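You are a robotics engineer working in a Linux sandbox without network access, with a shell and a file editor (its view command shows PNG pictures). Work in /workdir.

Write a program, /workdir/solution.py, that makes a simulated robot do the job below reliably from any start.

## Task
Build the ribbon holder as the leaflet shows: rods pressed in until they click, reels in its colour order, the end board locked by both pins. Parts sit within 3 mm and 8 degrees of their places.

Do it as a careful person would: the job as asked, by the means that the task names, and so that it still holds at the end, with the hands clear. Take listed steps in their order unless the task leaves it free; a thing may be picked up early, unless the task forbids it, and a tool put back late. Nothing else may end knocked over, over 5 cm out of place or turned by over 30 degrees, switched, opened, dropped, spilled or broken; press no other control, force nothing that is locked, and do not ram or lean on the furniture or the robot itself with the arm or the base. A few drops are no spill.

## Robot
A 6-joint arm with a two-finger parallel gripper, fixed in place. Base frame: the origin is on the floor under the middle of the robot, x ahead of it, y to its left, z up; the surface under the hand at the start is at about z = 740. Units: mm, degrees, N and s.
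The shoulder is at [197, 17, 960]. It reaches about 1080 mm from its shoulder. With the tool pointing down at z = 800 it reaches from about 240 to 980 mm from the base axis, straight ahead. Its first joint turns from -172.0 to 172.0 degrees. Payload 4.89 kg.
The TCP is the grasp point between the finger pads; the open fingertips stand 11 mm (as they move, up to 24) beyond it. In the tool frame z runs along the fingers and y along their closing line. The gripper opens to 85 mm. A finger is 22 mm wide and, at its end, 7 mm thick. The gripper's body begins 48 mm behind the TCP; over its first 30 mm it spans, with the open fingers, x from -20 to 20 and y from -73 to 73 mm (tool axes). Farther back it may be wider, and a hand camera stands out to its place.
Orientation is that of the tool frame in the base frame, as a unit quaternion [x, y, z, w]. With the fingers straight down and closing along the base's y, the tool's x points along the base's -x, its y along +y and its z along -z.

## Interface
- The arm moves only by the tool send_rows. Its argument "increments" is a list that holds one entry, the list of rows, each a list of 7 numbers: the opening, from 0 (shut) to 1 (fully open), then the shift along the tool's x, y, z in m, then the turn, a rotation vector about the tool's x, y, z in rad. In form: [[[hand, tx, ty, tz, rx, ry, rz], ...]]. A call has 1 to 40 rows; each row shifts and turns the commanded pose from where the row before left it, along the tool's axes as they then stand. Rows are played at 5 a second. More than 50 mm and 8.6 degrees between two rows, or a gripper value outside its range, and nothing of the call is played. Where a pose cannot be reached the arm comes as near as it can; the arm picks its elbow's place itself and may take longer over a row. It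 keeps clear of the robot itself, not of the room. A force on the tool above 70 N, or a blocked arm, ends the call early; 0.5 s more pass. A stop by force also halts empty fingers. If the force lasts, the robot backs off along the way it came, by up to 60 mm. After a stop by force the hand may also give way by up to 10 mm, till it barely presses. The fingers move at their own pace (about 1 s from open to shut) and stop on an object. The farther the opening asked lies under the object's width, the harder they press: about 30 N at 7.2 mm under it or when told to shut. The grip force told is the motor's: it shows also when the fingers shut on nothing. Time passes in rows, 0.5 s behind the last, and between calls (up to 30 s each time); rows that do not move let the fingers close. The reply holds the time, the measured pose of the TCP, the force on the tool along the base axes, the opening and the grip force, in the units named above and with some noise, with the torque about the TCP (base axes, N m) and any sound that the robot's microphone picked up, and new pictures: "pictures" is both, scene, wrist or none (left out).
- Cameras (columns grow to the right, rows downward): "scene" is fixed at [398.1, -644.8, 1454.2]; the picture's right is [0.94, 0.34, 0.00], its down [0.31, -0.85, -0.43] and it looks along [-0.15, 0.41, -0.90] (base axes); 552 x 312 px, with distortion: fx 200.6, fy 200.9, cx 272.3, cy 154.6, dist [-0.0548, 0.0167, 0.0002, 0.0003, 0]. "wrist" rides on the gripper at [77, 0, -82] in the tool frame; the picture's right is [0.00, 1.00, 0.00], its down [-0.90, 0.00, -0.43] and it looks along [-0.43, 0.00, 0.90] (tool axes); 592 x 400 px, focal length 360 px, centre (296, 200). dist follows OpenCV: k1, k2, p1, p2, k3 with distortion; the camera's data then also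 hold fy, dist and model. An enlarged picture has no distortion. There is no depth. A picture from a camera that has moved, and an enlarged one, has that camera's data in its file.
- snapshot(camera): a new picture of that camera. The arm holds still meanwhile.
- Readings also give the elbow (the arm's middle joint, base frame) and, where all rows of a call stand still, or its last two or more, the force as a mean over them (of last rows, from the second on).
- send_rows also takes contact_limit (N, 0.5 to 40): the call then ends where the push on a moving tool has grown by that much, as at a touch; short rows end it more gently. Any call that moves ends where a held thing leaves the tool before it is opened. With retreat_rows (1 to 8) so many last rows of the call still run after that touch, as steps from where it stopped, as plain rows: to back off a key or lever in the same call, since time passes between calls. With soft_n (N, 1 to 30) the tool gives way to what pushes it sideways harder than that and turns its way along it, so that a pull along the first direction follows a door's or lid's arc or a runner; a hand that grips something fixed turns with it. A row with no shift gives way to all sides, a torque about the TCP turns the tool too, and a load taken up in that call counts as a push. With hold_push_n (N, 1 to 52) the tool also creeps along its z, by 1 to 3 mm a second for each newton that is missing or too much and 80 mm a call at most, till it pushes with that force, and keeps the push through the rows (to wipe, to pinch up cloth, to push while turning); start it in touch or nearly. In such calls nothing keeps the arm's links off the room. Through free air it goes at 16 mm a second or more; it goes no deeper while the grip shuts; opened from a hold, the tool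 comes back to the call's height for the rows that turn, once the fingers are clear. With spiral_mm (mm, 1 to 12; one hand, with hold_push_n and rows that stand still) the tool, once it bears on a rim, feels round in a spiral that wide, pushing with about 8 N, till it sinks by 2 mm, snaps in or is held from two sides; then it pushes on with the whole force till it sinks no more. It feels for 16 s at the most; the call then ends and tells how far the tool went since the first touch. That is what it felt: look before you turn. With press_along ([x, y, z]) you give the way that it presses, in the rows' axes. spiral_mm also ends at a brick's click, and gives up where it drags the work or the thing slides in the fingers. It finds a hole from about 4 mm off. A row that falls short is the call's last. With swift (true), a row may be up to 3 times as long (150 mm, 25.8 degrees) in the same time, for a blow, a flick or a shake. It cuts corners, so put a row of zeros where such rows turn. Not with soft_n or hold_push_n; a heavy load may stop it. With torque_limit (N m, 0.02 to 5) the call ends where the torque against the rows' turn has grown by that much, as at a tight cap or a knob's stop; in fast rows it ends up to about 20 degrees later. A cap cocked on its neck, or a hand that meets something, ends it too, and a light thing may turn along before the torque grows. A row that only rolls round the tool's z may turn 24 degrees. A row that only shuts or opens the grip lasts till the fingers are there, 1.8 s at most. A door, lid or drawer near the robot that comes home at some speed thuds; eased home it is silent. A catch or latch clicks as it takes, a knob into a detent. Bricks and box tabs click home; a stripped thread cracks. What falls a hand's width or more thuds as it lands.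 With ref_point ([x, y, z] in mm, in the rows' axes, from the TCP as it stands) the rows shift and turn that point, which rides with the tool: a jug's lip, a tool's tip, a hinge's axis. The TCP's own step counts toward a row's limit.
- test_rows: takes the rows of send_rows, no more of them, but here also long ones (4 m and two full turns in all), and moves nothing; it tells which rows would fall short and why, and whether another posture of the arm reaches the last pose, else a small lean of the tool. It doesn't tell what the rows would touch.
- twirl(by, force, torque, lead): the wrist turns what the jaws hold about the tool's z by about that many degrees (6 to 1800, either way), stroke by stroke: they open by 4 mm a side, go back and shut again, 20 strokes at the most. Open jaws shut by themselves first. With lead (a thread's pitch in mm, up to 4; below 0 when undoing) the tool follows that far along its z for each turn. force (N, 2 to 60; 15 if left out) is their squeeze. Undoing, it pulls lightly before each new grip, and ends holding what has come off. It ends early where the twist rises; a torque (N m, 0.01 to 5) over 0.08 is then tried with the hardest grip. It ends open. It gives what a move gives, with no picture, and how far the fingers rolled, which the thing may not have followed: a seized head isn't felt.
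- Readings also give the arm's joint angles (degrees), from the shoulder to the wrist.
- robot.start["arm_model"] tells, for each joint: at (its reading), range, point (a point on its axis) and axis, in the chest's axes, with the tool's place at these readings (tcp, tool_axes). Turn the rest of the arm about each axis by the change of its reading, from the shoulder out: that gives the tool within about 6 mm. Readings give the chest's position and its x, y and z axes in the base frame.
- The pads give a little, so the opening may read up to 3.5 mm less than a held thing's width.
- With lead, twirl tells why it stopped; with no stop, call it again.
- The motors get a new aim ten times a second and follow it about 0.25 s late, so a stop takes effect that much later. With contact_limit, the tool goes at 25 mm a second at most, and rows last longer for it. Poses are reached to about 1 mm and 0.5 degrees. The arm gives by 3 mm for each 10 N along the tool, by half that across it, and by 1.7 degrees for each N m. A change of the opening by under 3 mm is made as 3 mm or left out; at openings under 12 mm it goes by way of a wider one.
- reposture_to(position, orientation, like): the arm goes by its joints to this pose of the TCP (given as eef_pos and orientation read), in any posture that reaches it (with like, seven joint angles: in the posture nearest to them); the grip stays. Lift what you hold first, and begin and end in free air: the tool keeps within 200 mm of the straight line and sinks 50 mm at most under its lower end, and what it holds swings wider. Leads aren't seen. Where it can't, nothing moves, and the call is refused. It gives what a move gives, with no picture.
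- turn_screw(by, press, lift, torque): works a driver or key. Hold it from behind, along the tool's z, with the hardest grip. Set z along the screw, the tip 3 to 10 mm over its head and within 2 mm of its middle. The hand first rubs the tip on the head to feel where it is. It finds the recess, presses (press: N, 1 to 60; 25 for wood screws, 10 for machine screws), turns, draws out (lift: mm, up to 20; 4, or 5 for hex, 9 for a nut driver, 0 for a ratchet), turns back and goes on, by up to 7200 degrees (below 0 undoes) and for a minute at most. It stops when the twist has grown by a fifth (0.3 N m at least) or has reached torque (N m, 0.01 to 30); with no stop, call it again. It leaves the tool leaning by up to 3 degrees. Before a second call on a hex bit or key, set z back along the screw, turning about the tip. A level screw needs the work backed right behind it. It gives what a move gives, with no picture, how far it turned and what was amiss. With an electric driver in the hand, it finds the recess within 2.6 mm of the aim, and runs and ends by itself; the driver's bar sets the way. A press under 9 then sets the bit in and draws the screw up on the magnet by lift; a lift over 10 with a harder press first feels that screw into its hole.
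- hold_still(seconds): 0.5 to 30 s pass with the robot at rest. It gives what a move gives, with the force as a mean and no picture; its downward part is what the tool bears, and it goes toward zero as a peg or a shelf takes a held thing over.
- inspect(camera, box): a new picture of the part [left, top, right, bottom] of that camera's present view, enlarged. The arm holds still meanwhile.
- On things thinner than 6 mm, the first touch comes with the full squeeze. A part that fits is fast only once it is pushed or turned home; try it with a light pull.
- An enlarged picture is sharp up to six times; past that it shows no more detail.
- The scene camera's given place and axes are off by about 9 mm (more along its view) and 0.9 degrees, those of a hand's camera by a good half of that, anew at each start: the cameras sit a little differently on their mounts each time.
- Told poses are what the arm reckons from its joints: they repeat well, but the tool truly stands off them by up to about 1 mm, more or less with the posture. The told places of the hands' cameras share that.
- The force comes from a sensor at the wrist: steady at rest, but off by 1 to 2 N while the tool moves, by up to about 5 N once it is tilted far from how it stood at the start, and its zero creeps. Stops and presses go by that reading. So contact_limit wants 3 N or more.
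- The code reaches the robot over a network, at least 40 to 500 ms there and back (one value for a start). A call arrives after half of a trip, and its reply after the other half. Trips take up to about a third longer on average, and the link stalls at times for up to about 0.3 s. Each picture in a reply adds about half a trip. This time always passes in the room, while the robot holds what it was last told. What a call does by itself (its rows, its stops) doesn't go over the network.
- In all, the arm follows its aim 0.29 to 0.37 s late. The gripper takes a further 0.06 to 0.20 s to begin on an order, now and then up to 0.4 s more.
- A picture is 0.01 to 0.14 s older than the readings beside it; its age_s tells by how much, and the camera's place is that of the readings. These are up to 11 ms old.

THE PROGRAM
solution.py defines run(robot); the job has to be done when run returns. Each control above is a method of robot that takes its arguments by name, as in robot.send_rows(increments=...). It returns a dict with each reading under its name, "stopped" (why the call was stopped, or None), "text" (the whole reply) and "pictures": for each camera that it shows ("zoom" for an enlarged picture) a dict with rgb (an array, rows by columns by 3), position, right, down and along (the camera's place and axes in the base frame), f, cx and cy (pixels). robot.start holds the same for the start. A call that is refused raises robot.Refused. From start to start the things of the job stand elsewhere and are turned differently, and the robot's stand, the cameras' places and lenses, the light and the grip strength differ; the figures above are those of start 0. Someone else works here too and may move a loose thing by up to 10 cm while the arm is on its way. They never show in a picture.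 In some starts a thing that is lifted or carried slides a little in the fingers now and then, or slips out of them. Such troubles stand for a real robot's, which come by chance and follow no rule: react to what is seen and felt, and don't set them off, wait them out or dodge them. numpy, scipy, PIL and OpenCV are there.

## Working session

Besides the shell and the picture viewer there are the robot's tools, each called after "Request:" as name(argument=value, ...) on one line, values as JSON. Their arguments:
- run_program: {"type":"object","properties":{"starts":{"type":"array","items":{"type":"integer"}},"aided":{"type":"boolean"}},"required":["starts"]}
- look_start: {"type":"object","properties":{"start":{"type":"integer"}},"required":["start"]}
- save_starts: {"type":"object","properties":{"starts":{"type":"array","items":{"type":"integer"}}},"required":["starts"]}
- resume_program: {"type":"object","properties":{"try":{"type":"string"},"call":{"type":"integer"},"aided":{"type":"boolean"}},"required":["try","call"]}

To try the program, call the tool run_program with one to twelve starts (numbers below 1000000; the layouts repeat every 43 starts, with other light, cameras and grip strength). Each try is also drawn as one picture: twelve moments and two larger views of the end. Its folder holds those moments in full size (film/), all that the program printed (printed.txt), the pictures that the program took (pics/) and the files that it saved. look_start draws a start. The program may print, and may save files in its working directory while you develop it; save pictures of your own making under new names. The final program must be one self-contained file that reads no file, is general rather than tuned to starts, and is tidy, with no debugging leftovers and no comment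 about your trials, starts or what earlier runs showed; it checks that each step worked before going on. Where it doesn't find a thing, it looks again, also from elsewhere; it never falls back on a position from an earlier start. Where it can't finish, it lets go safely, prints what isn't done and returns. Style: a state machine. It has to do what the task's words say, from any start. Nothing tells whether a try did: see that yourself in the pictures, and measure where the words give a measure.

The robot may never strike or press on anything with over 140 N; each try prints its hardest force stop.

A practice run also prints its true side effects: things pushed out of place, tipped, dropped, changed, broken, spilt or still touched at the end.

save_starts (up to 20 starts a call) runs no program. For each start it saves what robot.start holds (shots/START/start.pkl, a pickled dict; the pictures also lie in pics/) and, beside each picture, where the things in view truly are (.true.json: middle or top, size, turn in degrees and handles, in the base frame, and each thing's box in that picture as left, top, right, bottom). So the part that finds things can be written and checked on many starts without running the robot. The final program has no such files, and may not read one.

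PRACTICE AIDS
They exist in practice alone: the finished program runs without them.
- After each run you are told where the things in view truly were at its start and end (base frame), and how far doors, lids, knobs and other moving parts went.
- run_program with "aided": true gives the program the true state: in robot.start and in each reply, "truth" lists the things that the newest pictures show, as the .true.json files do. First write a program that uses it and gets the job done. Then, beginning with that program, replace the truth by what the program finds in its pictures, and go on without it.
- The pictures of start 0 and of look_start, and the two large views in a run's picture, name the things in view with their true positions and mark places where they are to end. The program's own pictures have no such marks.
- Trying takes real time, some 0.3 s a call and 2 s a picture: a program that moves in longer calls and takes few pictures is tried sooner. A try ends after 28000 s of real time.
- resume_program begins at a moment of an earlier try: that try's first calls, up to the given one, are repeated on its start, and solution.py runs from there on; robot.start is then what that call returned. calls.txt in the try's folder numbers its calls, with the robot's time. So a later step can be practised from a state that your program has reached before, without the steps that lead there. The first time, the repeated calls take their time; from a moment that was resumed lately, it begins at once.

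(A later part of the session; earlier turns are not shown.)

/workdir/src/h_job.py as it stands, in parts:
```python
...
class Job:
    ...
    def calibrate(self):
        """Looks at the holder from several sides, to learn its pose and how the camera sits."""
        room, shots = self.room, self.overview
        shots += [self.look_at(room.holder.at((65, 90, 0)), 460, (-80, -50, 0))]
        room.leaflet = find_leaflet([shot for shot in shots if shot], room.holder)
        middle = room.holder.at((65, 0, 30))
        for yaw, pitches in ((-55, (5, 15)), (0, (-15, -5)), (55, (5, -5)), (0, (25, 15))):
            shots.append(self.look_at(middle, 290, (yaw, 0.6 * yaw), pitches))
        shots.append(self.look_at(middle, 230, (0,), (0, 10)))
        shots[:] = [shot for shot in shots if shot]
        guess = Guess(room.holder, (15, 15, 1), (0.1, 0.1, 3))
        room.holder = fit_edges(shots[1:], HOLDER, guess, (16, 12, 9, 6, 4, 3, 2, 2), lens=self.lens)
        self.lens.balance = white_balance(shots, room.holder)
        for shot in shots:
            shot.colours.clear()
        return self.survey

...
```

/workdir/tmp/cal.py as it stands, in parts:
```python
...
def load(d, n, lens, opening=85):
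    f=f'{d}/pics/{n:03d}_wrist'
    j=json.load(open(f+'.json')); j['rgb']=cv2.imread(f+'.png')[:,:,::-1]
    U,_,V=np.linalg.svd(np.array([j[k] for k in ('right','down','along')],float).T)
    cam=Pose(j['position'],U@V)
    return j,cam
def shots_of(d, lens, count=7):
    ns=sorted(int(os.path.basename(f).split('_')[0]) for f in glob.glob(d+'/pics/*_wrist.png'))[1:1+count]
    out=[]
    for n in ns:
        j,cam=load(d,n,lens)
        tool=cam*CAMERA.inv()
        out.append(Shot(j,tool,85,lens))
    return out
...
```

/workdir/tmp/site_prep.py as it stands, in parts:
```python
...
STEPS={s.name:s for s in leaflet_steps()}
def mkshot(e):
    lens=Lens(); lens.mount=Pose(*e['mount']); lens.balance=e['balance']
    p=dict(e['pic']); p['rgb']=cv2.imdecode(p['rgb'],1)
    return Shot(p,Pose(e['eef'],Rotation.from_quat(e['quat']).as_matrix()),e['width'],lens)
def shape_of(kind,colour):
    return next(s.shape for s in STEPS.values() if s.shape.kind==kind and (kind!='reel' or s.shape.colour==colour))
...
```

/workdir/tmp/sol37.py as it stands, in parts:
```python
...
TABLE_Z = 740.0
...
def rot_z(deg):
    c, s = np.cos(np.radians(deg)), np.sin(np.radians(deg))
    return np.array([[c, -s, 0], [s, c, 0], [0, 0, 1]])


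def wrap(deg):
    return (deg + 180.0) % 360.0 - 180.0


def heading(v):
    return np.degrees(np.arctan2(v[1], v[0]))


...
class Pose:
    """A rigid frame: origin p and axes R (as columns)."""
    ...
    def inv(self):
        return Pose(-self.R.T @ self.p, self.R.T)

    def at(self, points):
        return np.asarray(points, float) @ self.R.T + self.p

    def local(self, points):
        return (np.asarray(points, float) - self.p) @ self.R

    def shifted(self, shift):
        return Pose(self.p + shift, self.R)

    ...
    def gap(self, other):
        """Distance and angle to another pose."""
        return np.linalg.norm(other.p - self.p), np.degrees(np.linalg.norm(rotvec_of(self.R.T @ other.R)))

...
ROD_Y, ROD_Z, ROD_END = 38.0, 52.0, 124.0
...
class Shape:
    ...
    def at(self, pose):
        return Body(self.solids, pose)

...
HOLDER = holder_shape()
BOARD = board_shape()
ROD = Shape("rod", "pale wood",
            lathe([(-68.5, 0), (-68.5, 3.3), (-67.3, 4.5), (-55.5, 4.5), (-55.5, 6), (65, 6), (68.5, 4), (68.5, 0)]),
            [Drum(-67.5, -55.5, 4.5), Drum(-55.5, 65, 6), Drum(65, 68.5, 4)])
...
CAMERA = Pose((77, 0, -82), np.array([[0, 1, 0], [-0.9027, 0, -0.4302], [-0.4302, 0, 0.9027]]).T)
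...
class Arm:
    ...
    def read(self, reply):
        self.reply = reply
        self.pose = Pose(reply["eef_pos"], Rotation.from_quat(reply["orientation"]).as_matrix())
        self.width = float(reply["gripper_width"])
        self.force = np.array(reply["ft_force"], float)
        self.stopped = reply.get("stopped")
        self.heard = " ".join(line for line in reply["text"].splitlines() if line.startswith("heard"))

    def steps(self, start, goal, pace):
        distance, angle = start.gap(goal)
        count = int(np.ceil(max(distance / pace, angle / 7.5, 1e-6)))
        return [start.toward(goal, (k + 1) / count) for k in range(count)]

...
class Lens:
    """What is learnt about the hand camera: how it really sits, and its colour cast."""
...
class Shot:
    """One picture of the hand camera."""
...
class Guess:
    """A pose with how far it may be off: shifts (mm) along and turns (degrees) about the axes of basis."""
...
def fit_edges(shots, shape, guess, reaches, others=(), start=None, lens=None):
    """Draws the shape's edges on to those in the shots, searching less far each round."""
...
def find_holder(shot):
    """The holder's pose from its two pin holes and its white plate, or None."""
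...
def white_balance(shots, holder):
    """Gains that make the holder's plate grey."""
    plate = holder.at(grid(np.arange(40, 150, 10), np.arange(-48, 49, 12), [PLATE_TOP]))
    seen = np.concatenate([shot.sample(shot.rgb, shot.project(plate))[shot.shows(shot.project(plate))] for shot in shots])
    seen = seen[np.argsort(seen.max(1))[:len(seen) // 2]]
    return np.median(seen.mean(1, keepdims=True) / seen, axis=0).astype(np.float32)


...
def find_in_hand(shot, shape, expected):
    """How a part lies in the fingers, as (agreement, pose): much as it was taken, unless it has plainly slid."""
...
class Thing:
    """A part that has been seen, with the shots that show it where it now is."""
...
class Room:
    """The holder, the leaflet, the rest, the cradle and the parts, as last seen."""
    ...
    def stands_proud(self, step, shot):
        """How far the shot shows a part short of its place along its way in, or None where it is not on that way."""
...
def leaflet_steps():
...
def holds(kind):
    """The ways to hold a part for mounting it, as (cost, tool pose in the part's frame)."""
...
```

Request:
run_program(starts=[770173,130,139,157,167,170,173,164,151,152,137,136], aided=true)

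```text
start 770173: the program ran to its end; ended at 44 s after 24 calls; force stops 0; side effects: none; picture: runs/039_start770173/film.png
truly, at the start (base frame, mm): locking pin middle [241.0, -489.0, 761.0], turned -150.0 degrees; locking pin middle [248.0, -654.0, 761.0], turned -146.0 degrees; end board middle [-2.0, -504.0, 791.0], turned 178.0 degrees; red ribbon reel middle [672.0, -581.0, 776.0], turned 63.0 degrees; yellow ribbon reel middle [605.0, -464.0, 776.0], turned 63.0 degrees; green ribbon reel middle [729.0, -601.0, 776.0], turned 63.0 degrees; blue ribbon reel middle [673.0, -488.0, 776.0], turned 63.0 degrees; purple ribbon reel middle [557.0, -541.0, 776.0], turned 63.0 degrees; orange ribbon reel middle [741.0, -512.0, 776.0], turned 63.0 degrees; pink ribbon reel middle [616.0, -562.0, 776.0], turned 63.0 degrees; holder rod middle [98.0, -453.0, 771.0], turned -4.0 degrees; holder rod middle [96.0, -505.0, 771.0], turned -4.0 degrees; rod rest middle [70.0, -506.0, 755.0], turned 178.0 degrees
truly, at the end (base frame, mm): locking pin middle [241.0, -489.0, 761.0], turned -150.0 degrees; locking pin middle [248.0, -654.0, 761.0], turned -146.0 degrees; end board middle [-2.0, -504.0, 791.0], turned 178.0 degrees; red ribbon reel middle [672.0, -581.0, 776.0], turned 63.0 degrees; yellow ribbon reel middle [605.0, -464.0, 776.0], turned 63.0 degrees; green ribbon reel middle [729.0, -601.0, 776.0], turned 63.0 degrees; blue ribbon reel middle [673.0, -488.0, 776.0], turned 63.0 degrees; purple ribbon reel middle [557.0, -541.0, 776.0], turned 63.0 degrees; orange ribbon reel middle [741.0, -512.0, 776.0], turned 63.0 degrees; pink ribbon reel middle [616.0, -562.0, 776.0], turned 63.0 degrees; holder rod middle [98.0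, -453.0, 771.0], turned -4.0 degrees; holder rod middle [96.0, -505.0, 771.0], turned -4.0 degrees; reel cradle middle [658.0, -530.0, 748.0], turned 161.0 degrees; ribbon holder leaflet middle [289.0, -874.0, 873.0], turned 179.0 degrees; rod rest middle [70.0, -506.0, 755.0], turned 178.0 degrees

start 130: the program ran to its end; ended at 54 s after 26 calls; force stops 0; side effects: none; picture: runs/039_start130/film.png
truly, at the start (base frame, mm): locking pin middle [197.0, -558.0, 761.0], turned 110.0 degrees; locking pin middle [96.0, -615.0, 761.0], turned -163.0 degrees; end board middle [114.0, -348.0, 791.0], turned 165.0 degrees; red ribbon reel middle [734.0, -447.0, 776.0], turned 70.0 degrees; yellow ribbon reel middle [654.0, -339.0, 776.0], turned 70.0 degrees; green ribbon reel middle [793.0, -461.0, 776.0], turned 70.0 degrees; blue ribbon reel middle [724.0, -355.0, 776.0], turned 70.0 degrees; purple ribbon reel middle [615.0, -421.0, 776.0], turned 70.0 degrees; orange ribbon reel middle [794.0, -371.0, 776.0], turned 70.0 degrees; pink ribbon reel middle [676.0, -435.0, 776.0], turned 70.0 degrees; holder rod middle [223.0, -320.0, 771.0], turned -17.0 degrees; holder rod middle [210.0, -371.0, 771.0], turned -17.0 degrees; rod rest middle [184.0, -366.0, 755.0], turned 165.0 degrees
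truly, at the end (base frame, mm): locking pin middle [197.0, -558.0, 761.0], turned 110.0 degrees; locking pin middle [96.0, -615.0, 761.0], turned -163.0 degrees; end board middle [114.0, -348.0, 791.0], turned 165.0 degrees; red ribbon reel middle [734.0, -447.0, 776.0], turned 70.0 degrees; yellow ribbon reel middle [654.0, -339.0, 776.0], turned 70.0 degrees; green ribbon reel middle [793.0, -461.0, 776.0], turned 70.0 degrees; blue ribbon reel middle [724.0, -355.0, 776.0], turned 70.0 degrees; purple ribbon reel middle [615.0, -421.0, 776.0], turned 70.0 degrees; orange ribbon reel middle [794.0, -371.0, 776.0], turned 70.0 degrees; pink ribbon reel middle [676.0, -435.0, 776.0], turned 70.0 degrees; holder rod middle [223.0, -320.0, 771.0], turned -17.0 degrees; holder rod middle [210.0, -371.0, 771.0], turned -17.0 degrees; reel cradle middle [714.0, -398.0, 748.0], turned 167.0 degrees; rod rest middle [184.0, -366.0, 755.0], turned 165.0 degrees; ribbon holder leaflet middle [535.0, -762.0, 873.0], turned -176.0 degrees

start 139: the program ran to its end; ended at 53 s after 29 calls; force stops 0; side effects: none; picture: runs/039_start139/film.png
truly, at the start (base frame, mm): locking pin middle [552.0, -642.0, 761.0], turned -5.0 degrees; locking pin middle [287.0, -535.0, 766.0], turned -149.0 degrees; end board middle [185.0, -529.0, 791.0], turned -149.0 degrees; red ribbon reel middle [839.0, -477.0, 776.0], turned 82.0 degrees; yellow ribbon reel middle [738.0, -389.0, 776.0], turned 82.0 degrees; green ribbon reel middle [899.0, -478.0, 776.0], turned 82.0 degrees; blue ribbon reel middle [810.0, -389.0, 776.0], turned 82.0 degrees; purple ribbon reel middle [717.0, -476.0, 776.0], turned 82.0 degrees; orange ribbon reel middle [882.0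, -390.0, 776.0], turned 82.0 degrees; pink ribbon reel middle [780.0, -477.0, 776.0], turned 82.0 degrees; holder rod middle [242.0, -432.0, 771.0], turned 30.0 degrees; holder rod middle [269.0, -477.0, 771.0], turned 30.0 degrees
truly, at the end (base frame, mm): locking pin middle [552.0, -642.0, 761.0], turned -5.0 degrees; locking pin middle [287.0, -535.0, 766.0], turned -149.0 degrees; end board middle [185.0, -529.0, 791.0], turned -149.0 degrees; yellow ribbon reel middle [738.0, -389.0, 776.0], turned 82.0 degrees; purple ribbon reel middle [717.0, -476.0, 776.0], turned 82.0 degrees; pink ribbon reel middle [780.0, -477.0, 776.0], turned 82.0 degrees; holder rod middle [242.0, -432.0, 771.0], turned 30.0 degrees; holder rod middle [269.0, -477.0, 771.0], turned 30.0 degrees; reel cradle middle [809.0, -433.0, 748.0], turned 180.0 degrees; ribbon holder leaflet middle [601.0, -849.0, 873.0], turned -178.0 degrees; rod rest middle [247.0, -492.0, 755.0], turned -149.0 degrees

start 157: the program ran to its end; ended at 48 s after 27 calls; force stops 0; side effects: none; picture: runs/039_start157/film.png
truly, at the start (base frame, mm): locking pin middle [458.0, 410.0, 761.0], turned 66.0 degrees; locking pin middle [500.0, 215.0, 766.0], turned -95.0 degrees; end board middle [436.0, 136.0, 791.0], turned -95.0 degrees; red ribbon reel middle [506.0, 841.0, 776.0], turned 160.0 degrees; yellow ribbon reel middle [398.0, 760.0, 776.0], turned 160.0 degrees; green ribbon reel middle [518.0, 900.0, 776.0], turned 160.0 degrees; blue ribbon reel middle [414.0, 830.0, 776.0], turned 160.0 degrees; purple ribbon reel middle [480.0, 722.0, 776.0], turned 160.0 degrees; orange ribbon reel middle [429.0, 901.0, 776.0], turned 160.0 degrees; pink ribbon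 reel middle [493.0, 783.0, 776.0], turned 160.0 degrees; holder rod middle [390.0, 239.0, 771.0], turned 84.0 degrees; holder rod middle [442.0, 234.0, 771.0], turned 84.0 degrees; rod rest middle [442.0, 208.0, 755.0], turned -95.0 degrees
truly, at the end (base frame, mm): locking pin middle [458.0, 410.0, 761.0], turned 66.0 degrees; locking pin middle [500.0, 215.0, 766.0], turned -95.0 degrees; end board middle [436.0, 136.0, 791.0], turned -95.0 degrees; red ribbon reel middle [506.0, 841.0, 776.0], turned 160.0 degrees; yellow ribbon reel middle [398.0, 760.0, 776.0], turned 160.0 degrees; green ribbon reel middle [518.0, 900.0, 776.0], turned 160.0 degrees; blue ribbon reel middle [414.0, 830.0, 776.0], turned 160.0 degrees; purple ribbon reel middle [480.0, 722.0, 776.0], turned 160.0 degrees; orange ribbon reel middle [429.0, 901.0, 776.0], turned 160.0 degrees; pink ribbon reel middle [493.0, 783.0, 776.0], turned 160.0 degrees; holder rod middle [390.0, 239.0, 771.0], turned 84.0 degrees; holder rod middle [442.0, 234.0, 771.0], turned 84.0 degrees; reel cradle middle [457.0, 821.0, 748.0], turned -102.0 degrees; ribbon holder leaflet middle [742.0, 450.0, 873.0], turned -83.0 degrees; rod rest middle [442.0, 208.0, 755.0], turned -95.0 degrees

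start 167: the program ran to its end; ended at 52 s after 27 calls; force stops 0; side effects: none; picture: runs/039_start167/film.png
truly, at the start (base frame, mm): locking pin middle [496.0, 363.0, 761.0], turned -142.0 degrees; locking pin middle [628.0, 295.0, 761.0], turned -87.0 degrees; end board middle [332.0, 168.0, 791.0], turned -98.0 degrees; red ribbon reel middle [503.0, 807.0, 776.0], turned 170.0 degrees; yellow ribbon reel middle [411.0, 709.0, 776.0], turned 170.0 degrees; green ribbon reel middle [506.0, 867.0, 776.0], turned 170.0 degrees; blue ribbon reel middle [414.0, 781.0, 776.0], turned 170.0 degrees; purple ribbon reel middle [498.0, 685.0, 776.0], turned 170.0 degrees; orange ribbon reel middle [417.0, 853.0, 776.0], turned 170.0 degrees; pink ribbon reel middle [500.0, 748.0, 776.0], turned 170.0 degrees; holder rod middle [293.0, 273.0, 771.0], turned 80.0 degrees; holder rod middle [345.0, 266.0, 771.0], turned 80.0 degrees; rod rest middle [343.0, 239.0, 755.0], turned -98.0 degrees
truly, at the end (base frame, mm): locking pin middle [496.0, 363.0, 761.0], turned -142.0 degrees; locking pin middle [628.0, 295.0, 761.0], turned -87.0 degrees; end board middle [332.0, 168.0, 791.0], turned -98.0 degrees; red ribbon reel middle [503.0, 807.0, 776.0], turned 170.0 degrees; yellow ribbon reel middle [411.0, 709.0, 776.0], turned 170.0 degrees; green ribbon reel middle [506.0, 867.0, 776.0], turned 170.0 degrees; blue ribbon reel middle [414.0, 781.0, 776.0], turned 170.0 degrees; purple ribbon reel middle [498.0, 685.0, 776.0], turned 170.0 degrees; orange ribbon reel middle [417.0, 853.0, 776.0], turned 170.0 degrees; pink ribbon reel middle [500.0, 748.0, 776.0], turned 170.0 degrees; holder rod middle [293.0, 273.0, 771.0], turned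 80.0 degrees; holder rod middle [345.0, 266.0, 771.0], turned 80.0 degrees; reel cradle middle [458.0, 779.0, 748.0], turned -92.0 degrees; ribbon holder leaflet middle [709.0, 554.0, 873.0], turned -104.0 degrees; rod rest middle [343.0, 239.0, 755.0], turned -98.0 degrees

start 170: the program ran to its end; ended at 47 s after 26 calls; force stops 0; side effects: none; picture: runs/039_start170/film.png
truly, at the start (base frame, mm): locking pin middle [347.0, -578.0, 761.0], turned 1.0 degrees; locking pin middle [193.0, -546.0, 761.0], turned -5.0 degrees; end board middle [109.0, -422.0, 791.0], turned 179.0 degrees; red ribbon reel middle [741.0, -579.0, 776.0], turned 86.0 degrees; yellow ribbon reel middle [634.0, -497.0, 776.0], turned 86.0 degrees; green ribbon reel middle [801.0, -576.0, 776.0], turned 86.0 degrees; blue ribbon reel middle [706.0, -493.0, 776.0], turned 86.0 degrees; purple ribbon reel middle [619.0, -586.0, 776.0], turned 86.0 degrees; orange ribbon reel middle [778.0, -489.0, 776.0], turned 86.0 degrees; pink ribbon reel middle [682.0, -583.0, 776.0], turned 86.0 degrees; holder rod middle [208.0, -370.0, 771.0], turned -3.0 degrees; holder rod middle [208.0, -422.0, 771.0], turned -3.0 degrees; rod rest middle [181.0, -423.0, 755.0], turned 179.0 degrees
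truly, at the end (base frame, mm): locking pin middle [347.0, -578.0, 761.0], turned 1.0 degrees; locking pin middle [193.0, -546.0, 761.0], turned -5.0 degrees; end board middle [109.0, -422.0, 791.0], turned 179.0 degrees; red ribbon reel middle [741.0, -579.0, 776.0], turned 86.0 degrees; yellow ribbon reel middle [634.0, -497.0, 776.0], turned 86.0 degrees; green ribbon reel middle [801.0, -576.0, 776.0], turned 86.0 degrees; blue ribbon reel middle [706.0, -493.0, 776.0], turned 86.0 degrees; purple ribbon reel middle [619.0, -586.0, 776.0], turned 86.0 degrees; orange ribbon reel middle [778.0, -489.0, 776.0], turned 86.0 degrees; pink ribbon reel middle [682.0, -583.0, 776.0], turned 86.0 degrees; holder rod middle [208.0, -370.0, 771.0], turned -3.0 degrees; holder rod middle [208.0, -422.0, 771.0], turned -3.0 degrees; reel cradle middle [709.0, -537.0, 748.0], turned -177.0 degrees; ribbon holder leaflet middle [352.0, -806.0, 873.0], turned -175.0 degrees; rod rest middle [181.0, -423.0, 755.0], turned 179.0 degrees

start 173: the program ran to its end; ended at 50 s after 26 calls; force stops 0; side effects: none; picture: runs/039_start173/film.png
truly, at the start (base frame, mm): locking pin middle [197.0, -558.0, 761.0], turned 110.0 degrees; locking pin middle [96.0, -615.0, 761.0], turned -163.0 degrees; end board middle [114.0, -348.0, 791.0], turned 165.0 degrees; red ribbon reel middle [734.0, -447.0, 776.0], turned 70.0 degrees; yellow ribbon reel middle [654.0, -339.0, 776.0], turned 70.0 degrees; green ribbon reel middle [793.0, -461.0, 776.0], turned 70.0 degrees; blue ribbon reel middle [724.0, -355.0, 776.0], turned 70.0 degrees; purple ribbon reel middle [615.0, -421.0, 776.0], turned 70.0 degrees; orange ribbon reel middle [794.0, -371.0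, 776.0], turned 70.0 degrees; pink ribbon reel middle [676.0, -435.0, 776.0], turned 70.0 degrees; holder rod middle [223.0, -320.0, 771.0], turned -17.0 degrees; holder rod middle [210.0, -371.0, 771.0], turned -17.0 degrees; rod rest middle [184.0, -366.0, 755.0], turned 165.0 degrees
truly, at the end (base frame, mm): locking pin middle [197.0, -558.0, 761.0], turned 110.0 degrees; locking pin middle [96.0, -615.0, 761.0], turned -163.0 degrees; end board middle [114.0, -348.0, 791.0], turned 165.0 degrees; red ribbon reel middle [734.0, -447.0, 776.0], turned 70.0 degrees; yellow ribbon reel middle [654.0, -339.0, 776.0], turned 70.0 degrees; green ribbon reel middle [793.0, -461.0, 776.0], turned 70.0 degrees; purple ribbon reel middle [615.0, -421.0, 776.0], turned 70.0 degrees; orange ribbon reel middle [794.0, -371.0, 776.0], turned 70.0 degrees; pink ribbon reel middle [676.0, -435.0, 776.0], turned 70.0 degrees; holder rod middle [223.0, -320.0, 771.0], turned -17.0 degrees; holder rod middle [210.0, -371.0, 771.0], turned -17.0 degrees; reel cradle middle [714.0, -398.0, 748.0], turned 167.0 degrees; rod rest middle [184.0, -366.0, 755.0], turned 165.0 degrees; ribbon holder leaflet middle [535.0, -762.0, 873.0], turned -176.0 degrees

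start 164: the program ran to its end; ended at 54 s after 28 calls; force stops 0; side effects: none; picture: runs/039_start164/film.png
truly, at the start (base frame, mm): locking pin middle [393.0, -522.0, 761.0], turned 111.0 degrees; locking pin middle [270.0, -613.0, 766.0], turned 179.0 degrees; end board middle [187.0, -554.0, 791.0], turned 179.0 degrees; red ribbon reel middle [844.0, -520.0, 776.0], turned 108.0 degrees; yellow ribbon reel middle [714.0, -485.0, 776.0], turned 108.0 degrees; green ribbon reel middle [898.0, -494.0, 776.0], turned 108.0 degrees; blue ribbon reel middle [779.0, -453.0, 776.0], turned 108.0 degrees; purple ribbon reel middle [734.0, -573.0, 776.0], turned 108.0 degrees; orange ribbon reel middle [844.0, -422.0, 776.0], turned 108.0 degrees; pink ribbon reel middle [791.0, -545.0, 776.0], turned 108.0 degrees; holder rod middle [286.0, -501.0, 771.0], turned -2.0 degrees; holder rod middle [285.0, -553.0, 771.0], turned -2.0 degrees
truly, at the end (base frame, mm): locking pin middle [393.0, -522.0, 761.0], turned 111.0 degrees; locking pin middle [270.0, -613.0, 766.0], turned 179.0 degrees; end board middle [187.0, -554.0, 791.0], turned 179.0 degrees; red ribbon reel middle [844.0, -520.0, 776.0], turned 108.0 degrees; yellow ribbon reel middle [714.0, -485.0, 776.0], turned 108.0 degrees; green ribbon reel middle [898.0, -494.0, 776.0], turned 108.0 degrees; blue ribbon reel middle [779.0, -453.0, 776.0], turned 108.0 degrees; purple ribbon reel middle [734.0, -573.0, 776.0], turned 108.0 degrees; orange ribbon reel middle [844.0, -422.0, 776.0], turned 108.0 degrees; pink ribbon reel middle [791.0, -545.0, 776.0], turned 108.0 degrees; holder rod middle [286.0, -501.0, 771.0], turned -2.0 degrees; holder rod middle [285.0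, -553.0, 771.0], turned -2.0 degrees; reel cradle middle [798.0, -493.0, 748.0], turned -154.0 degrees; ribbon holder leaflet middle [446.0, -814.0, 873.0], turned 165.0 degrees; rod rest middle [259.0, -555.0, 755.0], turned 179.0 degrees

start 151: the program ran to its end; ended at 52 s after 27 calls; force stops 0; side effects: none; picture: runs/039_start151/film.png
truly, at the start (base frame, mm): locking pin middle [552.0, 373.0, 761.0], turned 92.0 degrees; locking pin middle [375.0, 272.0, 766.0], turned -92.0 degrees; end board middle [314.0, 190.0, 791.0], turned -92.0 degrees; red ribbon reel middle [376.0, 775.0, 776.0], turned 160.0 degrees; yellow ribbon reel middle [268.0, 694.0, 776.0], turned 160.0 degrees; green ribbon reel middle [389.0, 833.0, 776.0], turned 160.0 degrees; blue ribbon reel middle [283.0, 765.0, 776.0], turned 160.0 degrees; purple ribbon reel middle [349.0, 656.0, 776.0], turned 160.0 degrees; orange ribbon reel middle [299.0, 835.0, 776.0], turned 160.0 degrees; pink ribbon reel middle [363.0, 717.0, 776.0], turned 160.0 degrees; holder rod middle [263.0, 290.0, 771.0], turned 86.0 degrees; holder rod middle [315.0, 288.0, 771.0], turned 86.0 degrees; rod rest middle [316.0, 262.0, 755.0], turned -92.0 degrees; ribbon holder leaflet middle [742.0, 526.0, 873.0], turned -87.0 degrees
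truly, at the end (base frame, mm): locking pin middle [552.0, 373.0, 761.0], turned 92.0 degrees; locking pin middle [375.0, 272.0, 766.0], turned -92.0 degrees; end board middle [314.0, 190.0, 791.0], turned -92.0 degrees; red ribbon reel middle [376.0, 775.0, 776.0], turned 160.0 degrees; yellow ribbon reel middle [268.0, 694.0, 776.0], turned 160.0 degrees; green ribbon reel middle [389.0, 833.0, 776.0], turned 160.0 degrees; blue ribbon reel middle [283.0, 765.0, 776.0], turned 160.0 degrees; purple ribbon reel middle [349.0, 656.0, 776.0], turned 160.0 degrees; orange ribbon reel middle [299.0, 835.0, 776.0], turned 160.0 degrees; pink ribbon reel middle [363.0, 717.0, 776.0], turned 160.0 degrees; holder rod middle [263.0, 290.0, 771.0], turned 86.0 degrees; holder rod middle [315.0, 288.0, 771.0], turned 86.0 degrees; rod rest middle [316.0, 262.0, 755.0], turned -92.0 degrees; reel cradle middle [326.0, 755.0, 748.0], turned -103.0 degrees; ribbon holder leaflet middle [742.0, 526.0, 873.0], turned -87.0 degrees

start 152: the program ran to its end; ended at 51 s after 26 calls; force stops 0; side effects: none; picture: runs/039_start152/film.png
truly, at the start (base frame, mm): locking pin middle [181.0, -557.0, 766.0], turned 157.0 degrees; locking pin middle [135.0, -537.0, 766.0], turned 157.0 degrees; end board middle [81.0, -450.0, 791.0], turned 157.0 degrees; red ribbon reel middle [701.0, -562.0, 776.0], turned 80.0 degrees; yellow ribbon reel middle [603.0, -469.0, 776.0], turned 80.0 degrees; green ribbon reel middle [761.0, -565.0, 776.0], turned 80.0 degrees; blue ribbon reel middle [675.0, -473.0, 776.0], turned 80.0 degrees; purple ribbon reel middle [579.0, -556.0, 776.0], turned 80.0 degrees; orange ribbon reel middle [747.0, -476.0, 776.0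], turned 80.0 degrees; pink ribbon reel middle [642.0, -559.0, 776.0], turned 80.0 degrees; holder rod middle [193.0, -440.0, 771.0], turned -24.0 degrees; holder rod middle [172.0, -488.0, 771.0], turned -24.0 degrees; rod rest middle [147.0, -479.0, 755.0], turned 157.0 degrees; ribbon holder leaflet middle [490.0, -796.0, 873.0], turned -175.0 degrees
truly, at the end (base frame, mm): locking pin middle [181.0, -557.0, 766.0], turned 157.0 degrees; locking pin middle [135.0, -537.0, 766.0], turned 157.0 degrees; end board middle [81.0, -450.0, 791.0], turned 157.0 degrees; red ribbon reel middle [701.0, -562.0, 776.0], turned 80.0 degrees; yellow ribbon reel middle [603.0, -469.0, 776.0], turned 80.0 degrees; green ribbon reel middle [761.0, -565.0, 776.0], turned 80.0 degrees; blue ribbon reel middle [675.0, -473.0, 776.0], turned 80.0 degrees; purple ribbon reel middle [579.0, -556.0, 776.0], turned 80.0 degrees; orange ribbon reel middle [747.0, -476.0, 776.0], turned 80.0 degrees; pink ribbon reel middle [642.0, -559.0, 776.0], turned 80.0 degrees; holder rod middle [193.0, -440.0, 771.0], turned -24.0 degrees; holder rod middle [172.0, -488.0, 771.0], turned -24.0 degrees; reel cradle middle [673.0, -517.0, 748.0], turned 177.0 degrees; ribbon holder leaflet middle [490.0, -796.0, 873.0], turned -175.0 degrees; rod rest middle [147.0, -479.0, 755.0], turned 157.0 degrees

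start 137: the program ran to its end; ended at 36 s after 24 calls; force stops 0; side effects: none; picture: runs/039_start137/film.png
truly, at the start (base frame, mm): locking pin middle [550.0, -357.0, 766.0], turned -147.0 degrees; locking pin middle [509.0, -384.0, 766.0], turned -147.0 degrees; end board middle [407.0, -382.0, 791.0], turned -147.0 degrees; red ribbon reel middle [766.0, 86.0, 776.0], turned 118.0 degrees; yellow ribbon reel middle [632.0, 98.0, 776.0], turned 118.0 degrees; green ribbon reel middle [815.0, 122.0, 776.0], turned 118.0 degrees; blue ribbon reel middle [690.0, 140.0, 776.0], turned 118.0 degrees; purple ribbon reel middle [667.0, 15.0, 776.0], turned 118.0 degrees; orange ribbon reel middle [748.0, 182.0, 776.0], turned 118.0 degrees; pink ribbon reel middle [718.0, 52.0, 776.0], turned 118.0 degrees; holder rod middle [459.0, -283.0, 771.0], turned 32.0 degrees; holder rod middle [488.0, -326.0, 771.0], turned 32.0 degrees; rod rest middle [467.0, -343.0, 755.0], turned -147.0 degrees; pom-pom packet middle [134.0, -495.0, 749.0], turned -57.0 degrees
truly, at the end (base frame, mm): locking pin middle [550.0, -357.0, 766.0], turned -147.0 degrees; locking pin middle [509.0, -384.0, 766.0], turned -147.0 degrees; end board middle [407.0, -382.0, 791.0], turned -147.0 degrees; red ribbon reel middle [766.0, 86.0, 776.0], turned 118.0 degrees; yellow ribbon reel middle [632.0, 98.0, 776.0], turned 118.0 degrees; green ribbon reel middle [815.0, 122.0, 776.0], turned 118.0 degrees; blue ribbon reel middle [690.0, 140.0, 776.0], turned 118.0 degrees; purple ribbon reel middle [667.0, 15.0, 776.0], turned 118.0 degrees; orange ribbon reel middle [748.0, 182.0, 776.0], turned 118.0 degrees; pink ribbon reel middle [718.0, 52.0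, 776.0], turned 118.0 degrees; holder rod middle [459.0, -283.0, 771.0], turned 32.0 degrees; holder rod middle [488.0, -326.0, 771.0], turned 32.0 degrees; reel cradle middle [716.0, 104.0, 748.0], turned -144.0 degrees; rod rest middle [467.0, -343.0, 755.0], turned -147.0 degrees; ribbon holder leaflet middle [832.0, -339.0, 873.0], turned -129.0 degrees

start 136: the program ran to its end; ended at 48 s after 26 calls; force stops 0; side effects: none; picture: runs/039_start136/film.png
truly, at the start (base frame, mm): locking pin middle [416.0, 227.0, 761.0], turned -9.0 degrees; locking pin middle [468.0, 91.0, 766.0], turned -86.0 degrees; end board middle [416.0, 3.0, 791.0], turned -86.0 degrees; red ribbon reel middle [465.0, 646.0, 776.0], turned 160.0 degrees; yellow ribbon reel middle [357.0, 566.0, 776.0], turned 160.0 degrees; green ribbon reel middle [478.0, 705.0, 776.0], turned 160.0 degrees; blue ribbon reel middle [373.0, 636.0, 776.0], turned 160.0 degrees; purple ribbon reel middle [439.0, 527.0, 776.0], turned 160.0 degrees; orange ribbon reel middle [388.0, 707.0, 776.0], turned 160.0 degrees; pink ribbon reel middle [452.0, 589.0, 776.0], turned 160.0 degrees; holder rod middle [356.0, 98.0, 771.0], turned 92.0 degrees; holder rod middle [408.0, 102.0, 771.0], turned 92.0 degrees; reel cradle middle [416.0, 627.0, 748.0], turned -103.0 degrees; ribbon holder leaflet middle [738.0, 305.0, 873.0], turned -97.0 degrees
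truly, at the end (base frame, mm): locking pin middle [416.0, 227.0, 761.0], turned -9.0 degrees; locking pin middle [468.0, 91.0, 766.0], turned -86.0 degrees; end board middle [416.0, 3.0, 791.0], turned -86.0 degrees; red ribbon reel middle [465.0, 646.0, 776.0], turned 160.0 degrees; yellow ribbon reel middle [357.0, 566.0, 776.0], turned 160.0 degrees; green ribbon reel middle [478.0, 705.0, 776.0], turned 160.0 degrees; blue ribbon reel middle [373.0, 636.0, 776.0], turned 160.0 degrees; purple ribbon reel middle [439.0, 527.0, 776.0], turned 160.0 degrees; orange ribbon reel middle [388.0, 707.0, 776.0], turned 160.0 degrees; pink ribbon reel middle [452.0, 589.0, 776.0], turned 160.0 degrees; holder rod middle [356.0, 98.0, 771.0], turned 92.0 degrees; holder rod middle [408.0, 102.0, 771.0], turned 92.0 degrees; reel cradle middle [416.0, 627.0, 748.0], turned -103.0 degrees; ribbon holder leaflet middle [738.0, 305.0, 873.0], turned -97.0 degrees; rod rest middle [411.0, 75.0, 755.0], turned -86.0 degrees
```

```bash
cd /workdir && cat > tmp/cal4.py <<'E'
import sys; sys.path.insert(0,'/workdir/tmp')
from site_prep import *
np.set_printoptions(suppress=True,precision=2,linewidth=220)
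res=pickle.load(open('/workdir/tmp/site.pkl','rb'))
SETS={'cur':lambda c,s,x:c[1:], 'cur+0':lambda c,s,x:c, 'cur+0+surv':lambda c,s,x:c+s, 'cur+180':lambda c,s,x:c[1:]+x[1:2], 'cur+0+180':lambda c,s,x:c+x[1:2], 'cur+0+3':lambda c,s,x:c+x,'all':lambda c,s,x:c+s+x}
def judge(n, lens, H):
    out={}
    for r in res:
        if not r['d'].endswith('start'+n): continue
        e=r['e']; step=STEPS[e['step']]; kind=step.shape.kind
        if kind=='reel' and step.name not in('pink reel','red reel'): continue
        shot=mkshot(e); shot.lens.mount=lens.mount
        T=Pose(*r['true'])*Pose((-0.5,0,0))
        _,pose=find_in_hand(shot,step.shape,shot.tool*Pose(*e['held']))
        others=[shape_of(k,c).at(Pose(p,R)) for k,c,p,R,m in e['things'] if m]+[step.shape.at(pose)]
        site=fit_edges([shot],HOLDER,Guess(H,(1.2,1.2,0.5),(0.05,0.05,0.25)),(9,7,5,4,3,2),others)
        aim=step.place.p*(0,1,1) if step.shape is ROD else np.array([ROD_END,*step.place.p[1:]]) if kind!='pin' else step.place.p
        out.setdefault(kind,[]).append(((r['true_part']-T.at(aim))-(pose.p-site.at(aim)))@H.R)
        if kind=='rod':
            held=shot.tool.inv()*pose; out.setdefault('held',[]).append((held.p[1],np.degrees(held.R[1,0]*np.sign(held.R[0,0])),0))
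        out['H']=[np.r_[(T.local(H.at((100,0,30)))-(100,0,30))[:2],wrap(heading(H.R[:,0])-heading(T.R[:,0]))]]
    return {k:np.mean(v,0) for k,v in out.items()}
def views(d):
    log=pickle.load(open(d+'/log.pkl','rb')); lens=Lens()
    shots=[]
    for e in log:
        s=mkshot(e); s.lens=lens; shots.append((e['tag'],s))
    c=[s for t,s in shots if t=='seek_holder'][-1:]+[s for t,s in shots if t=='calibrate']
    return lens,c,[s for t,s in shots if t=='survey'],[s for t,s in shots if t in('study_rest','_extra')]
def one(d):
    n=d.split('start')[-1]; out={}
    lens,c,s,x=views(d)
    h=find_holder(c[0]); h=Pose((*h.p[:2],TABLE_Z),h.R)
    for name,f in SETS.items():
        lens.mount=Pose()
        H=fit_edges(f(c,s,x),HOLDER,Guess(h,(15,15,1),(0.1,0.1,3)),(16,12,9,6,4,3,2,2),lens=lens)
        out[name]=judge(n,lens,H)
    return n,(len(c),len(s),len(x)),out
def show(outs,names):
    for key in ('H','held','rod','reel','board','pin'):
        for name in names:
            a=np.array([o[name][key] for n,_,o in outs]); print(f'{key:6}{name:12} mean',a.mean(0),'rms',np.sqrt((a**2).mean(0)),'max',np.abs(a).max(0),'770173',[o[name][key] for n,_,o in outs if n=='770173'][0])
if __name__=='__main__':
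    with Pool(2) as P: outs=P.map(one,sorted(glob.glob('/workdir/runs/039*')))
    print([(n,l) for n,l,o in outs]); show(outs,SETS)
E
time OMP_NUM_THREADS=1 python3 tmp/cal4.py
```

```text
[('130', (7, 3, 3)), ('136', (7, 3, 3)), ('137', (7, 3, 2)), ('139', (7, 3, 3)), ('151', (7, 3, 3)), ('152', (7, 3, 3)), ('157', (7, 3, 3)), ('164', (7, 3, 3)), ('167', (7, 3, 3)), ('170', (7, 3, 3)), ('173', (7, 3, 3)), ('770173', (7, 3, 2))]
H     cur          mean [-0.01  0.39  0.33] rms [0.52 1.02 0.47] max [1.13 2.24 0.96] 770173 [0.82 2.24 0.46]
H     cur+0        mean [-0.07  0.2   0.05] rms [0.49 0.83 0.09] max [1.03 1.94 0.17] 770173 [0.72 1.94 0.01]
H     cur+0+surv   mean [-0.11  0.2   0.01] rms [0.51 0.82 0.07] max [1.04 1.92 0.19] 770173 [ 0.74  1.92 -0.06]
H     cur+180      mean [-0.15  0.32  0.25] rms [0.53 0.99 0.39] max [1.09 2.24 0.83] 770173 [0.78 2.24 0.43]
H     cur+0+180    mean [-0.16  0.18  0.04] rms [0.53 0.81 0.08] max [1.06 1.93 0.16] 770173 [0.81 1.93 0.02]
H     cur+0+3      mean [-0.18  0.21  0.04] rms [0.5  0.75 0.08] max [1.11 1.74 0.14] 770173 [0.63 1.74 0.02]
H     all          mean [-0.18  0.2   0.02] rms [0.51 0.74 0.07] max [1.11 1.76 0.19] 770173 [ 0.67  1.76 -0.06]
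held  cur          mean [ 0.11 -0.3   0.  ] rms [0.64 0.43 0.  ] max [1.37 0.85 0.  ] 770173 [-1.05 -0.57  0.  ]
held  cur+0        mean [ 0.15 -0.02  0.  ] rms [0.61 0.1  0.  ] max [1.07 0.19 0.  ] 770173 [-1.07 -0.15  0.  ]
held  cur+0+surv   mean [0.06 0.01 0.  ] rms [0.66 0.1  0.  ] max [1.26 0.25 0.  ] 770173 [-1.25 -0.1   0.  ]
held  cur+180      mean [ 0.02 -0.22  0.  ] rms [0.62 0.36 0.  ] max [1.21 0.76 0.  ] 770173 [-1.21 -0.53  0.  ]
held  cur+0+180    mean [ 0.08 -0.02  0.  ] rms [0.54 0.09 0.  ] max [1.03 0.18 0.  ] 770173 [-1.03 -0.14  0.  ]
held  cur+0+3      mean [ 0.06 -0.02  0.  ] rms [0.44 0.09 0.  ] max [0.87 0.18 0.  ] 770173 [-0.64 -0.16  0.  ]
held  all          mean [0.07 0.01 0.  ] rms [0.55 0.1  0.  ] max [1.22 0.25 0.  ] 770173 [-0.97 -0.08  0.  ]
rod   cur          mean [ 0.08 -0.53  0.41] rms [0.2  0.69 0.6 ] max [0.43 1.05 1.2 ] 770173 [ 0.09 -0.55  1.16]
rod   cur+0        mean [ 0.1  -0.13  0.36] rms [0.22 0.23 0.56] max [0.5  0.45 1.17] 770173 [ 0.1  -0.02  1.07]
rod   cur+0+surv   mean [ 0.11 -0.08  0.42] rms [0.23 0.2  0.59] max [0.51 0.4  1.23] 770173 [0.08 0.01 1.19]
rod   cur+180      mean [ 0.09 -0.43  0.36] rms [0.2  0.57 0.57] max [0.45 0.85 1.31] 770173 [ 0.05 -0.5   0.99]
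rod   cur+0+180    mean [ 0.1  -0.13  0.35] rms [0.22 0.23 0.56] max [0.49 0.43 1.25] 770173 [0.06 0.05 1.02]
rod   cur+0+3      mean [ 0.09 -0.12  0.34] rms [0.21 0.23 0.55] max [0.47 0.42 1.28] 770173 [0.12 0.05 0.93]
rod   all          mean [ 0.1  -0.08  0.36] rms [0.22 0.2  0.55] max [0.47 0.39 1.24] 770173 [0.05 0.03 1.03]
reel  cur          mean [-0.18 -0.1  -0.09] rms [0.4  0.33 0.22] max [0.67 0.56 0.37] 770173 [ 0.21 -0.05  0.14]
reel  cur+0        mean [-0.18 -0.11 -0.1 ] rms [0.41 0.35 0.22] max [0.6  0.55 0.42] 770173 [ 0.23 -0.13  0.15]
reel  cur+0+surv   mean [-0.2  -0.12 -0.11] rms [0.41 0.35 0.21] max [0.68 0.55 0.42] 770173 [ 0.14 -0.23  0.15]
reel  cur+180      mean [-0.19 -0.14 -0.13] rms [0.4  0.33 0.24] max [0.63 0.61 0.43] 770173 [ 0.19 -0.07  0.11]
reel  cur+0+180    mean [-0.18 -0.12 -0.11] rms [0.41 0.34 0.23] max [0.55 0.54 0.43] 770173 [ 0.28 -0.1   0.23]
reel  cur+0+3      mean [-0.21 -0.11 -0.13] rms [0.42 0.32 0.23] max [0.72 0.52 0.43] 770173 [ 0.25 -0.04  0.04]
reel  all          mean [-0.21 -0.1  -0.12] rms [0.4  0.33 0.23] max [0.63 0.46 0.45] 770173 [ 0.19 -0.17  0.14]
board cur          mean [-0.3  -0.36  0.51] rms [0.6  0.62 0.77] max [1.59 1.31 1.39] 770173 [-1.59  0.43 -0.3 ]
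board cur+0        mean [-0.29 -0.02  0.49] rms [0.51 0.4  0.73] max [1.24 0.75 1.42] 770173 [-1.24  0.73 -0.1 ]
board cur+0+surv   mean [-0.25  0.05  0.47] rms [0.52 0.4  0.72] max [1.28 0.9  1.35] 770173 [-1.28  0.9  -0.15]
board cur+180      mean [-0.27 -0.17  0.45] rms [0.63 0.46 0.7 ] max [1.77 0.95 1.32] 770173 [-1.77  0.49 -0.12]
board cur+0+180    mean [-0.25  0.05  0.46] rms [0.5  0.39 0.7 ] max [1.3  0.8  1.35] 770173 [-1.3   0.8  -0.07]
board cur+0+3      mean [-0.26  0.02  0.48] rms [0.5  0.36 0.69] max [1.26 0.61 1.31] 770173 [-1.26  0.57  0.16]
board all          mean [-0.27  0.09  0.47] rms [0.53 0.4  0.68] max [1.3  0.87 1.27] 770173 [-1.3   0.87  0.08]
pin   cur          mean [ 0.27 -0.1  -0.82] rms [0.42 0.21 1.11] max [0.7  0.35 2.26] 770173 [ 0.38 -0.18 -0.86]
pin   cur+0        mean [ 0.22 -0.08 -0.78] rms [0.37 0.22 1.05] max [0.71 0.37 2.3 ] 770173 [ 0.29 -0.18 -0.77]
pin   cur+0+surv   mean [ 0.22 -0.07 -0.73] rms [0.41 0.23 1.05] max [0.79 0.41 2.29] 770173 [ 0.26 -0.14 -0.61]
pin   cur+180      mean [ 0.19 -0.07 -0.71] rms [0.35 0.22 1.01] max [0.75 0.33 2.29] 770173 [ 0.29 -0.13 -0.64]
pin   cur+0+180    mean [ 0.17 -0.06 -0.69] rms [0.35 0.22 1.02] max [0.79 0.38 2.39] 770173 [ 0.23 -0.17 -0.62]
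pin   cur+0+3      mean [ 0.17 -0.07 -0.69] rms [0.37 0.23 1.03] max [0.81 0.51 2.4 ] 770173 [ 0.16 -0.16 -0.6 ]
pin   all          mean [ 0.26 -0.06 -0.93] rms [0.37 0.22 1.21] max [0.79 0.42 2.37] 770173 [ 0.23 -0.15 -0.64]
real	4m10.504s
user	7m46.385s
sys	0m22.968s
```

```bash
cd /workdir && cat > tmp/cal5.py <<'E'
import sys; sys.path.insert(0,'/workdir/tmp')
import cal4
from cal4 import *
for k in list(SETS):
    if k not in ('cur','cur+0','cur+0+surv'): del SETS[k]
if __name__=='__main__':
    ds=sorted({r['d'] for r in res})
    with Pool(2) as P: outs=P.map(one,ds)
    show(outs,SETS)
    print([(n,round(o['cur']['H'][2],2),round(o['cur+0']['H'][2],2)) for n,_,o in outs if abs(o['cur+0']['H'][2])>0.15])
E
time OMP_NUM_THREADS=1 python3 tmp/cal5.py
```

```text
H     cur          mean [0.24 0.14 0.08] rms [0.61 0.66 0.31] max [1.39 2.44 1.04] 770173 [0.64 2.44 0.6 ]
H     cur+0        mean [0.22 0.11 0.03] rms [0.6  0.57 0.1 ] max [1.34 1.97 0.28] 770173 [ 0.49  1.97 -0.16]
H     cur+0+surv   mean [0.2  0.12 0.  ] rms [0.61 0.57 0.06] max [1.33 2.1  0.15] 770173 [ 0.55  2.1  -0.12]
held  cur          mean [ 0.08 -0.06  0.  ] rms [0.5 0.3 0. ] max [1.27 0.99 0.  ] 770173 [-1.26 -0.72  0.  ]
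held  cur+0        mean [ 0.05 -0.01  0.  ] rms [0.44 0.1  0.  ] max [1.28 0.3  0.  ] 770173 [-1.28 -0.    0.  ]
held  cur+0+surv   mean [0.04 0.02 0.  ] rms [0.44 0.08 0.  ] max [1.47 0.23 0.  ] 770173 [-1.47 -0.03  0.  ]
rod   cur          mean [ 0.16 -0.11  0.3 ] rms [0.35 0.5  0.49] max [1.08 1.63 1.33] 770173 [ 0.08 -0.86  0.95]
rod   cur+0        mean [ 0.17 -0.05  0.29] rms [0.34 0.26 0.48] max [1.04 0.59 1.29] 770173 [0.11 0.14 0.94]
rod   cur+0+surv   mean [0.17 0.02 0.32] rms [0.34 0.23 0.51] max [1.03 0.61 1.35] 770173 [0.08 0.05 1.03]
reel  cur          mean [-0.23 -0.02 -0.19] rms [0.43 0.28 0.32] max [1.08 0.56 0.79] 770173 [ 0.19 -0.15  0.1 ]
reel  cur+0        mean [-0.25 -0.04 -0.21] rms [0.43 0.27 0.32] max [1.  0.5 0.8] 770173 [ 0.15 -0.26  0.06]
reel  cur+0+surv   mean [-0.24 -0.01 -0.19] rms [0.43 0.28 0.31] max [0.98 0.53 0.79] 770173 [ 0.22 -0.29  0.21]
board cur          mean [-0.06 -0.05  0.44] rms [0.5  0.49 0.85] max [1.81 1.43 1.97] 770173 [-1.81  0.19 -0.3 ]
board cur+0        mean [-0.03  0.02  0.42] rms [0.44 0.41 0.82] max [1.21 0.9  1.91] 770173 [-1.21  0.82 -0.04]
board cur+0+surv   mean [-0.05  0.03  0.48] rms [0.47 0.4  0.76] max [1.33 0.88 1.61] 770173 [-1.33  0.88 -0.13]
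pin   cur          mean [ 0.2  -0.04 -0.61] rms [0.46 0.21 0.86] max [1.19 0.55 2.01] 770173 [ 0.37 -0.17 -0.97]
pin   cur+0        mean [ 0.17 -0.03 -0.53] rms [0.43 0.21 0.78] max [1.2  0.51 1.78] 770173 [ 0.24 -0.14 -0.77]
pin   cur+0+surv   mean [ 0.17 -0.02 -0.52] rms [0.44 0.2  0.8 ] max [1.25 0.46 1.84] 770173 [ 0.29 -0.11 -0.78]
[('153', np.float64(-0.23), np.float64(-0.24)), ('154', np.float64(-0.12), np.float64(0.28)), ('157', np.float64(0.64), np.float64(0.24)), ('169', np.float64(0.07), np.float64(0.16)), ('167', np.float64(0.19), np.float64(0.16)), ('770173', np.float64(0.6), np.float64(-0.16))]
real	5m37.435s
user	10m13.503s
sys	0m15.850s
```

```bash
cd /workdir && python3 - <<'E'
p='src/h_job.py'; s=open(p).read()
assert "fit_edges(shots[1:], HOLDER" in s
s=s.replace("fit_edges(shots[1:], HOLDER","fit_edges(shots, HOLDER")
open(p,'w').write(s)
E
./build.sh && cat > tmp/bd.py <<'E'
import sys; sys.path.insert(0,'/workdir/tmp')
from cal import *
d='runs/037_start770173'
lens=Lens(); shots=shots_of(d,lens)
h=find_holder(shots[0]); h=Pose((*h.p[:2],TABLE_Z),h.R)
H=fit_edges(shots,HOLDER,Guess(h,(15,15,1),(0.1,0.1,3)),(16,12,9,6,4,3,2,2),lens=lens); lens.balance=white_balance(shots,H)
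print(H.p)
room=Room(H); steps=leaflet_steps()
room.mounted=[Thing(s.shape,H*s.place) for s in steps[:9]]
for n,op in ((365,20),(407,25),(1482,25)):
    j,cam=load(d,n,lens); s=Shot(j,cam*CAMERA.inv(),op,lens)
    print(n, room.stands_proud(steps[9],s))
E
python3 tmp/bd.py
```

```text
[ 448.38 -577.88  740.65]
365 -4.038687182961483
407 -3.8361072873084012
1482 -3.9337408171908614
```

```bash
cd /workdir && cat > tmp/bd2.py <<'E'
import sys; sys.path.insert(0,'/workdir/tmp')
from cal import *
d='runs/037_start770173'
for first,g,reaches in ((1,((0.7,0.7,0.5),(0.05,0.05,0.15)),(4,3,2)),(0,((1.2,1.2,0.5),(0.05,0.05,0.25)),(9,7,5,4,3,2))):
    lens=Lens(); shots=shots_of(d,lens)
    h=find_holder(shots[0]); h=Pose((*h.p[:2],TABLE_Z),h.R)
    H=fit_edges(shots[first:],HOLDER,Guess(h,(15,15,1),(0.1,0.1,3)),(16,12,9,6,4,3,2,2),lens=lens); lens.balance=white_balance(shots,H)
    steps=leaflet_steps(); others=[s.shape.at(H*s.place) for s in steps[:9]]
    print('H',H.p,heading(H.R[:,0]))
    held=None
    for n in (331,333,348):
        j,cam=load(d,n,lens); s=Shot(j,cam*CAMERA.inv(),12,lens)
        if held is None:
            cands=[t.inv() for c,t in holds('board')]+[t.inv()*Pose(R=rot_z(180)) for c,t in holds('board')]
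            want=H*steps[9].place.shifted(np.array([68.0,0,38]))
            held=min(cands,key=lambda c:min(sum((s.tool*c).gap(want*Pose(R=rot_z(f)))) for f in (0,180)))
            print('nominal',held.p,H.local((s.tool*held).p))
        share,pose=find_in_hand(s,BOARD,s.tool*held); held=s.tool.inv()*pose
        site=fit_edges([s],HOLDER,Guess(H,*g),reaches,others+[BOARD.at(pose)])
        print(n,round(share,2),'held',held.p,np.degrees(held.R[:,0]),'site',H.local(site.at((100,0,30)))-(100,0,30),'tcp',H.local(s.tool.p))
E
python3 tmp/bd2.py; sed -n '282,320p' runs/037_start770173/calls.txt | tr '\n' ';'
```

```text
H [ 448.35 -577.22  740.61] -179.3865640047294
nominal [-8.5  -0.   39.22] [179.4    1.7   87.57]
331 0.8 held [-7.78 -1.34 40.47] [ 0.34 57.29 -0.18] site [-0.69 -2.19  0.16] tcp [179.18  13.82 125.82]
333 0.8 held [-7.74 -1.23 41.04] [ 0.44 57.29 -0.35] site [-0.25 -2.01  0.15] tcp [176.34  16.26 127.25]
348 0.83 held [-9.18 -1.11 40.27] [ 0.4  57.29 -0.34] site [-0.69 -2.17  0.13] tcp [178.92  13.07 125.96]
H [ 448.38 -577.88  740.65] 179.98507224271592
nominal [-8.5  -0.   39.22] [179.46   3.06  87.4 ]
331 0.81 held [-8.04 -1.08 40.49] [  0.15 -57.29   0.36] site [-0.37 -0.91 -0.23] tcp [179.14  15.2  125.65]
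333 0.8 held [-8.01 -0.97 41.01] [  0.04 -57.29   0.48] site [ 0.08 -0.71 -0.17] tcp [176.27  17.61 127.08]
348 0.83 held [-9.44 -0.88 40.22] [  0.1  -57.29   0.45] site [-0.42 -0.81 -0.19] tcp [178.88  14.45 125.79]
282 513.7 s send_rows;283 515.2 s send_rows;284 518.2 s send_rows;285 520.1 s send_rows;286 522.3 s send_rows;287 522.8 s test_rows;288 526.5 s send_rows;289 527.9 s test_rows;290 530.3 s send_rows;291 533.2 s send_rows;292 534.5 s send_rows;293 535.9 s send_rows;294 539.2 s send_rows;295 540.8 s send_rows;296 542.3 s send_rows;297 544.1 s send_rows;298 545.5 s send_rows;299 546.9 s send_rows;300 548.3 s send_rows;301 550.1 s send_rows;302 551.7 s send_rows;303 552.1 s test_rows;304 555.1 s send_rows;305 557.8 s send_rows;306 559.2 s send_rows;307 560.6 s send_rows;308 563.8 s send_rows;309 565.4 s send_rows;310 567.2 s send_rows;311 568.6 s send_rows;312 570.0 s send_rows;313 571.3 s send_rows;314 573.9 s send_rows;315 575.3 s send_rows;316 576.5 s send_rows;317 578.5 s send_rows;318 580.5 s send_rows;319 580.9 s test_rows;320 584.7 s send_rows;
```

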